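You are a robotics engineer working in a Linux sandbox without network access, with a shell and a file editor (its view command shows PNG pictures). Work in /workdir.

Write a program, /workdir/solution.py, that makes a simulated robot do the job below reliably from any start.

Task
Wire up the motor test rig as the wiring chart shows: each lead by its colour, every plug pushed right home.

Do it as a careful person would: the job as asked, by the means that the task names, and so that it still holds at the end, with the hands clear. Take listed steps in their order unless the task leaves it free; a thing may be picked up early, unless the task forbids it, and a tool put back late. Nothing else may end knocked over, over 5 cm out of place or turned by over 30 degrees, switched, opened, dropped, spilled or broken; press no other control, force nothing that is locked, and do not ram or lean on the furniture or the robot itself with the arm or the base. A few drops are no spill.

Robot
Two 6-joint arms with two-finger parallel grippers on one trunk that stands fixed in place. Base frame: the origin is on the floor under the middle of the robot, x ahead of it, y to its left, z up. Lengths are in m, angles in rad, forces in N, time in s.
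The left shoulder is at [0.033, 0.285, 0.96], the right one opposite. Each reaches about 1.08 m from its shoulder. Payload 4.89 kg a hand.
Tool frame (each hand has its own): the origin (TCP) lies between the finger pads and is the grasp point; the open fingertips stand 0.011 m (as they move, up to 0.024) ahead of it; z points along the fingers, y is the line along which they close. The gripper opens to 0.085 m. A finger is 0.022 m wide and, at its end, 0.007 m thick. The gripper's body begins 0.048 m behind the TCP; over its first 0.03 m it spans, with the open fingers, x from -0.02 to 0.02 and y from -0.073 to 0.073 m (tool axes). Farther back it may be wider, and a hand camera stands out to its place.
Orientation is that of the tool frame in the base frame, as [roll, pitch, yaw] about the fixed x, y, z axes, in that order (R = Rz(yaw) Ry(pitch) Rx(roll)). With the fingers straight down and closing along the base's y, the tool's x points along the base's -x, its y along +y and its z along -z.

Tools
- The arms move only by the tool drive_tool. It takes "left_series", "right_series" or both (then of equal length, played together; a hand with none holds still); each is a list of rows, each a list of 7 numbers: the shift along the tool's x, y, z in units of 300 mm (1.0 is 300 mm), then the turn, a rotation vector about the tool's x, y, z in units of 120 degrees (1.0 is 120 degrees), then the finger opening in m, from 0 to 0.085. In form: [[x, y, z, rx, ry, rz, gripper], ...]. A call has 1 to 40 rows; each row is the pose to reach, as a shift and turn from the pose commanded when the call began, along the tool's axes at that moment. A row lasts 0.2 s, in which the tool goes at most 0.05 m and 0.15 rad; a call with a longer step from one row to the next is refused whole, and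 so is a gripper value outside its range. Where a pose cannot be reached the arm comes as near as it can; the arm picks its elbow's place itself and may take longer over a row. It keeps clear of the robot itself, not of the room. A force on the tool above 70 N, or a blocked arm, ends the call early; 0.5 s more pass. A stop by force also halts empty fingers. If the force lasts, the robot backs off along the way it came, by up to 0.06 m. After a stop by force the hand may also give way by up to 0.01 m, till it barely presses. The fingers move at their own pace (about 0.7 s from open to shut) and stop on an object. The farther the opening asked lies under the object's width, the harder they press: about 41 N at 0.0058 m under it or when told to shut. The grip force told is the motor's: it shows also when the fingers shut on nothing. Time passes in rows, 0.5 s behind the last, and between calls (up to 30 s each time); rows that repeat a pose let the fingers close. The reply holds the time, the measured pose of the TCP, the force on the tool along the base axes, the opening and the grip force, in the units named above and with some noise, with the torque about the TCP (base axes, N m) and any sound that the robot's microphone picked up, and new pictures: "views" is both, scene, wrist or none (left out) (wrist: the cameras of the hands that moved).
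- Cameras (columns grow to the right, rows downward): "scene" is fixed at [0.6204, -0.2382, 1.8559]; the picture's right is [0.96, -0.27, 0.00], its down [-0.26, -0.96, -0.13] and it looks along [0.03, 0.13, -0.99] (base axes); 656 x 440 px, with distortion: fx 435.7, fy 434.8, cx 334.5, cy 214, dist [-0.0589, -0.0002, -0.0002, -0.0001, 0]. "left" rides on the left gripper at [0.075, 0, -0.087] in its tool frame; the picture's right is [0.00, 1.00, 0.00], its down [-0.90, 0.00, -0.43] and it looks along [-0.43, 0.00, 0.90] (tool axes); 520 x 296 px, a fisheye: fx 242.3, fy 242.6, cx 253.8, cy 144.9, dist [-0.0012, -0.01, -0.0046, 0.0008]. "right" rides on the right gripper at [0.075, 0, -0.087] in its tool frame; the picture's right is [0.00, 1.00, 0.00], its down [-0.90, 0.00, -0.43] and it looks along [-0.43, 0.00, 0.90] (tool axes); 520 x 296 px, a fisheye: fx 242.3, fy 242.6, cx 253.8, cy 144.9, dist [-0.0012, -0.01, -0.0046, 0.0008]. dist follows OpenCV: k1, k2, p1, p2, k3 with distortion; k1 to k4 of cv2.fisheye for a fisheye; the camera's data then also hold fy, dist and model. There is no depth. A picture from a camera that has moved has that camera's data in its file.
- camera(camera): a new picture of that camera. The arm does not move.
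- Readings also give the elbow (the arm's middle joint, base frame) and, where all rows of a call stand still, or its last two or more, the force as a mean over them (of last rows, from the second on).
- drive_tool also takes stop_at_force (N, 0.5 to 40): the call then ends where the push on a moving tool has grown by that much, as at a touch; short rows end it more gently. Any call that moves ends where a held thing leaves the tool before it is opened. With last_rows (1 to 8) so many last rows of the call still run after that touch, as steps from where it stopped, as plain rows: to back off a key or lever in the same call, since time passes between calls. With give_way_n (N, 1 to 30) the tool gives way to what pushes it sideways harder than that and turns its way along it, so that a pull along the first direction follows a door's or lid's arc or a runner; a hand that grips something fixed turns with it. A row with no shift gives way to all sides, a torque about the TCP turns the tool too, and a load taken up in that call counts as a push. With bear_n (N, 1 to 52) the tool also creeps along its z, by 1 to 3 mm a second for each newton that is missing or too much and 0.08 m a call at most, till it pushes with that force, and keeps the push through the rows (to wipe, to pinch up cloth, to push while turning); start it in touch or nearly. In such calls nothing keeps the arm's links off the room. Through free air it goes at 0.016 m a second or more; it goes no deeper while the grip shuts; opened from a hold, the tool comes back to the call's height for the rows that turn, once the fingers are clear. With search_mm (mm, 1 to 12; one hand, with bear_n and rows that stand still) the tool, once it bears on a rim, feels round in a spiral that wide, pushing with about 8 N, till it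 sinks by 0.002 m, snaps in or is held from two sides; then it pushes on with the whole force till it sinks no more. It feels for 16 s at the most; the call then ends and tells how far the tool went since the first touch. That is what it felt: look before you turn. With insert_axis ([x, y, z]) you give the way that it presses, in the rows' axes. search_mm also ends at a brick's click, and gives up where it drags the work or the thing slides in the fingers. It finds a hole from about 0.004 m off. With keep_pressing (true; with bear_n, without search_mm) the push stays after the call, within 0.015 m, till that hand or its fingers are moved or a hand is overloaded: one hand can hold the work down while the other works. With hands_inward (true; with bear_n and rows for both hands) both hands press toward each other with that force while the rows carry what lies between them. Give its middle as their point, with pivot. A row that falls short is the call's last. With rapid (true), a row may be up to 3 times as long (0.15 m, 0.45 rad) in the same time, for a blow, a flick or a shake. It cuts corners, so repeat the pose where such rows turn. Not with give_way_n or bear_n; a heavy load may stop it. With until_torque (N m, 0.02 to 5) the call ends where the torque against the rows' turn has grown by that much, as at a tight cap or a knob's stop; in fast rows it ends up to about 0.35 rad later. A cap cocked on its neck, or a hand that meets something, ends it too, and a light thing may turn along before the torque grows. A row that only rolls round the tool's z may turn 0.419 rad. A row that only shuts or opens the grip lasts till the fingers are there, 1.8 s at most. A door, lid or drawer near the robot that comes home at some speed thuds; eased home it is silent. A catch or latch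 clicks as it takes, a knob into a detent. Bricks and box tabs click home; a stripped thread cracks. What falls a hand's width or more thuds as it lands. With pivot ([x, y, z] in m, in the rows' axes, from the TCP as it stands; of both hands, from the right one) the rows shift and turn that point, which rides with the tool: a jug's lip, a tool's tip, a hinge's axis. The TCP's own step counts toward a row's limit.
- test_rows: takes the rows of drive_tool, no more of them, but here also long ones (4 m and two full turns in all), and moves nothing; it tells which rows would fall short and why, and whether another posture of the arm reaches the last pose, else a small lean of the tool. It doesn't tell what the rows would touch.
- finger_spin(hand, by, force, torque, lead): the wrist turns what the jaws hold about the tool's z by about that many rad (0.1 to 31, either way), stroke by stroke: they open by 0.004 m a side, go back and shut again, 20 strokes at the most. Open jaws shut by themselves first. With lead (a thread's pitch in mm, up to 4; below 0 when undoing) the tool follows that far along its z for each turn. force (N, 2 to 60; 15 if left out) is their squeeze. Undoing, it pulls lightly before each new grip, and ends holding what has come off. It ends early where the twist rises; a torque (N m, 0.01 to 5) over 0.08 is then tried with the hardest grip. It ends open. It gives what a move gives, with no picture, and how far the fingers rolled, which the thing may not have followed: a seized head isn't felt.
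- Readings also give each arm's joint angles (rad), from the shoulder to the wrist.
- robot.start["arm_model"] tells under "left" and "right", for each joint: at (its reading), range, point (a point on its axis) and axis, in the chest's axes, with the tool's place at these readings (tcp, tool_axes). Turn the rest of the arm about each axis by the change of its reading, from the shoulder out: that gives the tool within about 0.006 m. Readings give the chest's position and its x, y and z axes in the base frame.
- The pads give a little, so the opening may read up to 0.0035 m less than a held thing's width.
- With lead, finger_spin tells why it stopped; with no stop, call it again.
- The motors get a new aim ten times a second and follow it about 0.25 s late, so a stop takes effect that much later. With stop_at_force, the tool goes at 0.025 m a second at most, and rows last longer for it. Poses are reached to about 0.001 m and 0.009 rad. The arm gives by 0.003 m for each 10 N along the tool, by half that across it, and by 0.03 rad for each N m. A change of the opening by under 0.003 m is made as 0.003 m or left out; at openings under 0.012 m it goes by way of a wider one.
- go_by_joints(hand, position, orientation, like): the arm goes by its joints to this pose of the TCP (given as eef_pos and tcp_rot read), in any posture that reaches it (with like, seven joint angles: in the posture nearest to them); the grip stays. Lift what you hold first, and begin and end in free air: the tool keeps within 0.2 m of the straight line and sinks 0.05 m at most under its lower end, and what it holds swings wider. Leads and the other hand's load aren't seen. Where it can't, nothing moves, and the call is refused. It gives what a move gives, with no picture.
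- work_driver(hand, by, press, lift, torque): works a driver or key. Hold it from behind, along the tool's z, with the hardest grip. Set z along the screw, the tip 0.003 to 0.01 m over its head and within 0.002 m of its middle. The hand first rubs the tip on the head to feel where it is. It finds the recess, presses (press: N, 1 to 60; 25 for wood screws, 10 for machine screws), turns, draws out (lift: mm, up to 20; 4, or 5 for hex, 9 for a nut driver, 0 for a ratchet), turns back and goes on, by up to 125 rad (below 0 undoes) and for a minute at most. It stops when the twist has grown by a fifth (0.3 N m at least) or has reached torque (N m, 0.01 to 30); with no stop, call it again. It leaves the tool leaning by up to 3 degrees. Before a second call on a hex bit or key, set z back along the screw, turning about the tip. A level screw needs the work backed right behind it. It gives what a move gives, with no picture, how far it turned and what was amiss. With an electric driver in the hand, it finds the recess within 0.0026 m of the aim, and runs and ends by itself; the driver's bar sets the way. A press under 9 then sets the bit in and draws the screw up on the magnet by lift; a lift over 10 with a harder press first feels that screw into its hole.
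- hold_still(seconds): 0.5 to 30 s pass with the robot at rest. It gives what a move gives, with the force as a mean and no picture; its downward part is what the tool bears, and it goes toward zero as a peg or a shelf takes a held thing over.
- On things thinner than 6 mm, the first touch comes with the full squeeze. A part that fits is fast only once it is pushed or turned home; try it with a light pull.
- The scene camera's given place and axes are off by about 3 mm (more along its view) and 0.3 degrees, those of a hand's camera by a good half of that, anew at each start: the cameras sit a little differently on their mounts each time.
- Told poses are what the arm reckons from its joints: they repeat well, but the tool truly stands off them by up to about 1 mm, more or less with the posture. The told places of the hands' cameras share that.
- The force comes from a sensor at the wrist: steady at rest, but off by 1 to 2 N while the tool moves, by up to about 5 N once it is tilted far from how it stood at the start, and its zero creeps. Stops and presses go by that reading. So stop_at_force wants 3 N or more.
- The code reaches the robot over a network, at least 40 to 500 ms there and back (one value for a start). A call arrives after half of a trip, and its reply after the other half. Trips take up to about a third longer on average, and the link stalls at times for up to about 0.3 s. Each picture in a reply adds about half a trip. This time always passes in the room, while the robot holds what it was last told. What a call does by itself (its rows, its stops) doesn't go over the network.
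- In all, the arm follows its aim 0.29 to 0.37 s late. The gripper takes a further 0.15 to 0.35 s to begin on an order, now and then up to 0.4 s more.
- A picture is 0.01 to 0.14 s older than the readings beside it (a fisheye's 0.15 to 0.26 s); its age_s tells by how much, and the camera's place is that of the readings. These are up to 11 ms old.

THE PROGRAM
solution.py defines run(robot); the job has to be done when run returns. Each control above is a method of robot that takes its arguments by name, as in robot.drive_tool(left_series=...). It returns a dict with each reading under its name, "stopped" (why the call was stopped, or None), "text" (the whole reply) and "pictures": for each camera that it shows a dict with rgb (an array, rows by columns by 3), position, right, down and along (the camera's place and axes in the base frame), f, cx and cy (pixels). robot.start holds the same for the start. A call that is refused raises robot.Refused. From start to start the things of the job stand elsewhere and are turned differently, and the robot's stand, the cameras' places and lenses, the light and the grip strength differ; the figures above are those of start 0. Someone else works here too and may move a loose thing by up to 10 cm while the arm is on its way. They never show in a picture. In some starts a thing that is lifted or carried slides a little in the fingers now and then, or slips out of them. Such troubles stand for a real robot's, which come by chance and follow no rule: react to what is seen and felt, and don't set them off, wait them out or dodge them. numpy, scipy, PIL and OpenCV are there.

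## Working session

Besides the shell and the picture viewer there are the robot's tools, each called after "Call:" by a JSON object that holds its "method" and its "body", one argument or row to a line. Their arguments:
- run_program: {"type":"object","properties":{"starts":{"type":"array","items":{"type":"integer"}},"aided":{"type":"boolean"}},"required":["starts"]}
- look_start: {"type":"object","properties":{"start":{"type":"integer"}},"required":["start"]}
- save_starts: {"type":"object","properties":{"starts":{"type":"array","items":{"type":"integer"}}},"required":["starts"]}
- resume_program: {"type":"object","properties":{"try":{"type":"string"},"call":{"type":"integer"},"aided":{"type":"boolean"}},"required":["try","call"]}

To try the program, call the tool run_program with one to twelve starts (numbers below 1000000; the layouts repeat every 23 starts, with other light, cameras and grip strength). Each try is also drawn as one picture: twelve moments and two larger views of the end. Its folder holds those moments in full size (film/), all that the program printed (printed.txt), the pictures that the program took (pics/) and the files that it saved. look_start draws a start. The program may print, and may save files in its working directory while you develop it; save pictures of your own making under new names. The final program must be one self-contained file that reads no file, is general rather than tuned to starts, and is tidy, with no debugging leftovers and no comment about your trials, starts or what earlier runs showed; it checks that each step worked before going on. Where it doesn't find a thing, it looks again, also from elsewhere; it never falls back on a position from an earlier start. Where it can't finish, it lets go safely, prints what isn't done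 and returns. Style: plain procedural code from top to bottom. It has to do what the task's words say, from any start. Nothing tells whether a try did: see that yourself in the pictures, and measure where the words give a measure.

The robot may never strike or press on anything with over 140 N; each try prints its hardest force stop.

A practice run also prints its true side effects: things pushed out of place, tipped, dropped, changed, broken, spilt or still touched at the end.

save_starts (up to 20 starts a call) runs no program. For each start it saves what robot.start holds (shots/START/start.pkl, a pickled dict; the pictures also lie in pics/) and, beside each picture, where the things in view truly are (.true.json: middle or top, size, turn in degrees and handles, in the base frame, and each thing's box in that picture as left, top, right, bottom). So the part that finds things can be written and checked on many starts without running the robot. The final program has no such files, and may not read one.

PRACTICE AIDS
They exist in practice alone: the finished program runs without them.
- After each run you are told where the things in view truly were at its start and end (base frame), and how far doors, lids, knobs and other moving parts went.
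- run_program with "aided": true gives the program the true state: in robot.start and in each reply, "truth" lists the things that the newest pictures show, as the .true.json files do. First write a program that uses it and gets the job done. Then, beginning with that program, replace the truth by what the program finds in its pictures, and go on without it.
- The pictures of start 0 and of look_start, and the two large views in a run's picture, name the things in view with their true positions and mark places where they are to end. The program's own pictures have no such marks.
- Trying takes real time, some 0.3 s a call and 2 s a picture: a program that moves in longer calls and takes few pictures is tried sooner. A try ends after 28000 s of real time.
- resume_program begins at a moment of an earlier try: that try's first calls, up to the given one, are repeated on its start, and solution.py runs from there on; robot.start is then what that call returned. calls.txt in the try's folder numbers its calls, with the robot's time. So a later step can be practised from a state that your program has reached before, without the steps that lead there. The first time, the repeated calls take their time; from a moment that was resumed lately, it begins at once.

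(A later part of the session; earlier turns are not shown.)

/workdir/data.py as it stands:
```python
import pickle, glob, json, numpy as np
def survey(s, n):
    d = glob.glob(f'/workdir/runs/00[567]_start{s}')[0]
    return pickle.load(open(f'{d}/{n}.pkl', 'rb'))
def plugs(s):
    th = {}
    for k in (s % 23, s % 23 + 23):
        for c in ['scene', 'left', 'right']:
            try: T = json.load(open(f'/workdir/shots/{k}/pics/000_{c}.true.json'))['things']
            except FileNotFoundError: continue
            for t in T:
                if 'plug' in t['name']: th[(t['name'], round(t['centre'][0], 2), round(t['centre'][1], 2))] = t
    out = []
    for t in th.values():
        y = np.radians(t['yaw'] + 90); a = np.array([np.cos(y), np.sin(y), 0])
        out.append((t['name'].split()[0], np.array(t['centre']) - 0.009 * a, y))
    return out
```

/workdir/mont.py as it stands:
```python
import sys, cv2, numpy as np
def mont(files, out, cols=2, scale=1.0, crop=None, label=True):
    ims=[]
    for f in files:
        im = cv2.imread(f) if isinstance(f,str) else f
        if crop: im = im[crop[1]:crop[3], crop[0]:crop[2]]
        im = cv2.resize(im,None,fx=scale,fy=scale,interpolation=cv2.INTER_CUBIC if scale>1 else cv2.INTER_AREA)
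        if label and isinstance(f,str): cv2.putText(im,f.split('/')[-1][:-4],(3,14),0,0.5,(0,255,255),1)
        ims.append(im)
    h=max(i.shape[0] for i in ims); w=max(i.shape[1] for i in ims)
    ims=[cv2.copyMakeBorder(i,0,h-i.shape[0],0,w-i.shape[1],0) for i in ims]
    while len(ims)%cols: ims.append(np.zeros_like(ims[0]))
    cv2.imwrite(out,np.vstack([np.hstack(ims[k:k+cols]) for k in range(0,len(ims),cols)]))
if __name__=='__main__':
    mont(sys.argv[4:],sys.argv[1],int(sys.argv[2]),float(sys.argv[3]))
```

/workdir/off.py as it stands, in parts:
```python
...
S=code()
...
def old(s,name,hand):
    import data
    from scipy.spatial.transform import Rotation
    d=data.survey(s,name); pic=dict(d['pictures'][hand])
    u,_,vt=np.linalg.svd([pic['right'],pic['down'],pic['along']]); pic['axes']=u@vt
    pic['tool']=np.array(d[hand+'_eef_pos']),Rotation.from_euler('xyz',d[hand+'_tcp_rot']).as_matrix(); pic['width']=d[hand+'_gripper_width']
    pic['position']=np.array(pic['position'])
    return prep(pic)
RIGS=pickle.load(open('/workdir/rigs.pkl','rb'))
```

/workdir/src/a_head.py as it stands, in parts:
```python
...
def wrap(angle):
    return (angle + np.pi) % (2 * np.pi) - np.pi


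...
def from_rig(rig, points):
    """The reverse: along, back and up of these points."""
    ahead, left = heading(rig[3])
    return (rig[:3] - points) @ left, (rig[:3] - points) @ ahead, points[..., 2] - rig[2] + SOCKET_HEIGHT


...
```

View /workdir/tmp/a.png

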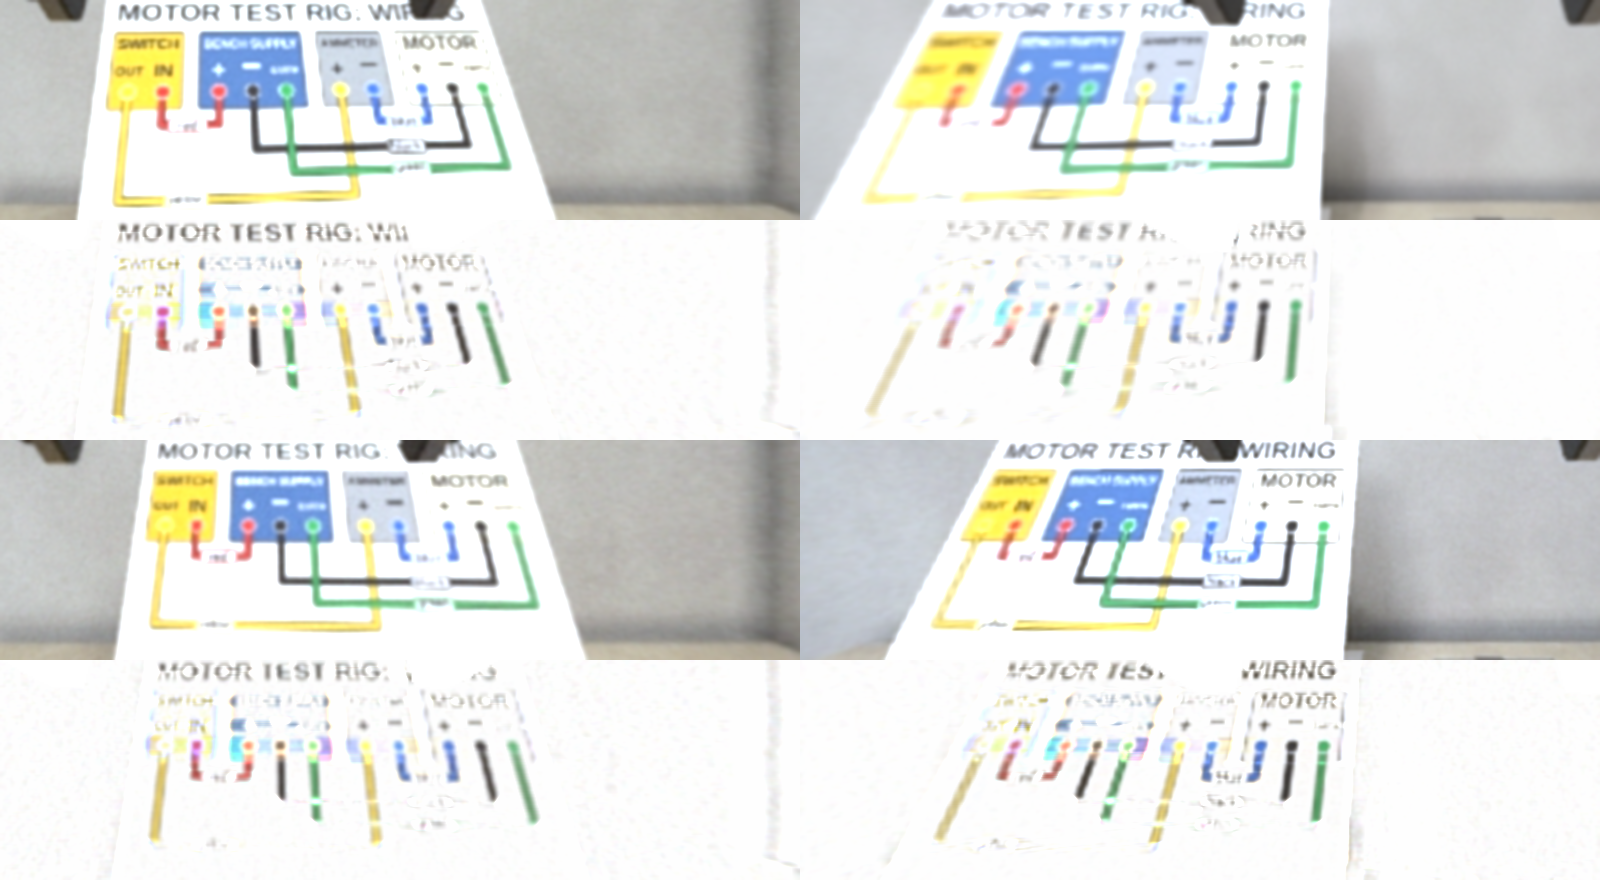

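```bash
cd /workdir && cat > t20.py <<'E'
from off import *
import data
from mont import mont
np.set_printoptions(precision=3,suppress=True,linewidth=200)
for s in range(1,24):
    rig=RIGS[s]; P=data.plugs(s)
    L=sorted([(S.from_rig(rig,p)[0],S.from_rig(rig,p)[1],S.wrap(y),c) for c,p,y in P])
    print(s,round(rig[1],2),' '.join(f"{c[0] if c!='black' else 'k'}{a:.2f}/{b:.2f}/{np.degrees(y):.0f}" for a,b,y,c in L))
ims=[]
for s in (1,3,7,11):
    ims.append(old(s,'top','left')['rgb'][...,::-1].copy())
mont(ims,'tmp/a.png',2,1.3)
E
python3 t20.py
```

```text
1 0.25 r0.02/0.14/-2 y0.09/0.06/-6 r0.09/0.14/1 y0.16/0.07/-7 k0.21/0.08/-37 k0.27/0.12/-37 g0.44/0.13/25 g0.51/0.10/25 b0.59/0.18/21 b0.66/0.16/21
2 0.25 r-0.09/0.18/23 r-0.02/0.15/23 y0.15/0.12/19 y0.22/0.10/17 k0.28/0.11/3 k0.35/0.10/1 g0.41/0.11/28 g0.47/0.08/28 b0.64/0.12/17 b0.71/0.10/17
3 0.25 r-0.06/0.18/37 r-0.01/0.14/36 y0.10/0.08/-29 y0.16/0.12/-28 k0.25/0.08/12 k0.32/0.07/12 g0.37/0.13/-15 g0.44/0.15/-15 b0.62/0.14/35 b0.68/0.10/35
4 0.25 r-0.10/0.13/-33 r-0.04/0.17/-33 y0.09/0.06/-14 y0.16/0.07/-14 k0.25/0.10/19 k0.31/0.07/20 g0.38/0.11/-35 g0.44/0.16/-37 b0.54/0.09/-9 b0.61/0.11/-9
5 0.25 r-0.07/0.19/3 r-0.00/0.18/3 y0.14/0.11/25 y0.21/0.09/22 k0.29/0.08/10 k0.36/0.07/11 g0.45/0.07/-18 g0.52/0.09/-18 b0.67/0.05/16 b0.74/0.03/16
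6 0.25 r-0.06/0.15/20 r0.01/0.13/20 y0.14/0.15/32 y0.20/0.11/32 k0.25/0.12/3 k0.32/0.11/3 g0.40/0.18/21 g0.47/0.15/21 b0.65/0.07/-27 b0.72/0.10/-27
7 0.25 r-0.05/0.09/-34 r0.01/0.13/-34 y0.13/0.08/2 y0.20/0.08/2 k0.29/0.12/26 k0.35/0.09/26 g0.48/0.12/29 g0.54/0.09/29 b0.59/0.07/-7 b0.66/0.08/-7
8 0.2 r-0.08/0.12/-31 r-0.02/0.16/-31 y0.14/0.10/19 y0.20/0.08/19 k0.26/0.09/11 k0.34/0.07/11 g0.43/0.14/10 g0.50/0.13/10 b0.57/0.07/-19 b0.64/0.09/-19
9 0.25 r-0.09/0.16/16 r-0.02/0.14/16 y0.10/0.09/14 y0.17/0.07/14 k0.32/0.07/6 k0.39/0.06/7 g0.44/0.08/-23 g0.51/0.10/-17 b0.63/0.10/20 b0.70/0.08/20
10 0.25 r-0.12/0.11/12 r-0.05/0.10/13 y0.03/0.07/-3 y0.10/0.07/-2 k0.22/0.14/28 k0.28/0.10/28 g0.41/0.16/25 g0.47/0.13/24 b0.57/0.08/-25 b0.63/0.11/-25
11 0.25 r-0.10/0.06/-15 r-0.04/0.08/-15 y0.09/0.10/2 y0.17/0.11/-1 k0.25/0.08/-26 k0.31/0.11/-26 g0.41/0.16/22 g0.48/0.13/22 b0.58/0.21/-3 b0.65/0.21/-3
12 0.25 r-0.09/0.13/-10 r-0.02/0.14/-10 y0.14/0.13/39 y0.20/0.09/40 k0.29/0.12/23 k0.36/0.09/22 g0.48/0.08/9 g0.55/0.07/9 b0.68/0.01/-20 b0.74/0.03/-20
13 0.2 r-0.17/0.03/3 r-0.10/0.02/3 y0.14/0.08/-29 y0.20/0.11/-29 k0.26/0.07/3 k0.33/0.07/3 g0.39/0.10/10 g0.47/0.09/10 b0.59/0.10/5 b0.66/0.09/5
14 0.2 r-0.09/0.06/-24 r-0.02/0.09/-24 y0.03/0.10/12 y0.10/0.08/6 k0.18/0.11/2 k0.26/0.11/-1 g0.39/0.13/-26 g0.45/0.17/-31 b0.66/0.10/38 b0.71/0.06/38
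15 0.2 r-0.06/0.15/15 r0.01/0.14/14 y0.09/0.10/8 y0.16/0.09/3 k0.24/0.11/12 k0.31/0.09/12 g0.44/0.08/11 g0.51/0.07/11 b0.58/0.08/-33 b0.64/0.12/-32
16 0.2 r-0.08/0.18/30 r-0.02/0.15/31 y0.04/0.11/14 y0.11/0.09/14 k0.29/0.07/-23 k0.36/0.10/-23 g0.43/0.06/-12 g0.50/0.08/-12 b0.65/0.16/27 b0.71/0.12/27
17 0.25 r-0.05/0.11/-36 r0.01/0.15/-36 y0.12/0.12/24 y0.19/0.09/24 k0.28/0.06/3 k0.35/0.06/3 g0.42/0.12/5 g0.49/0.12/5 b0.62/0.09/25 b0.69/0.06/25
18 0.2 r-0.12/0.05/-11 r-0.05/0.06/-11 y0.15/0.06/-6 y0.22/0.07/-6 k0.31/0.07/-5 k0.39/0.07/-5 g0.46/0.11/21 g0.53/0.08/21 b0.69/0.06/39 b0.74/0.02/39
19 0.2 r-0.11/0.08/2 r-0.04/0.07/3 y0.04/0.07/-20 y0.11/0.10/-21 k0.20/0.08/9 k0.27/0.07/9 g0.42/0.08/-24 g0.48/0.11/-25 b0.64/0.18/39 b0.69/0.14/39
20 0.25 r-0.04/0.10/5 r0.04/0.09/5 y0.15/0.15/21 y0.22/0.13/26 k0.32/0.05/6 k0.39/0.06/-3 g0.47/0.10/-3 g0.54/0.10/-7 b0.62/0.10/-32 b0.68/0.14/-31
21 0.25 r-0.15/0.08/19 r-0.09/0.06/19 y0.06/0.07/-15 y0.12/0.09/-17 k0.26/0.10/20 k0.32/0.07/20 g0.39/0.15/-24 g0.45/0.17/-24 b0.51/0.07/-35 b0.57/0.12/-35
22 0.2 r-0.08/0.08/-19 r-0.02/0.10/-19 y0.07/0.10/-19 y0.14/0.13/-19 k0.26/0.12/27 k0.33/0.09/27 g0.41/0.15/-27 g0.47/0.19/-27 b0.65/0.08/-5 b0.72/0.08/-5
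23 0.15 r-0.05/0.16/26 r0.01/0.13/26 y0.14/0.10/29 y0.20/0.06/30 k0.32/0.06/-19 k0.38/0.08/-19 g0.41/0.19/10 g0.48/0.18/10 b0.58/0.12/-17 b0.65/0.15/-17
```

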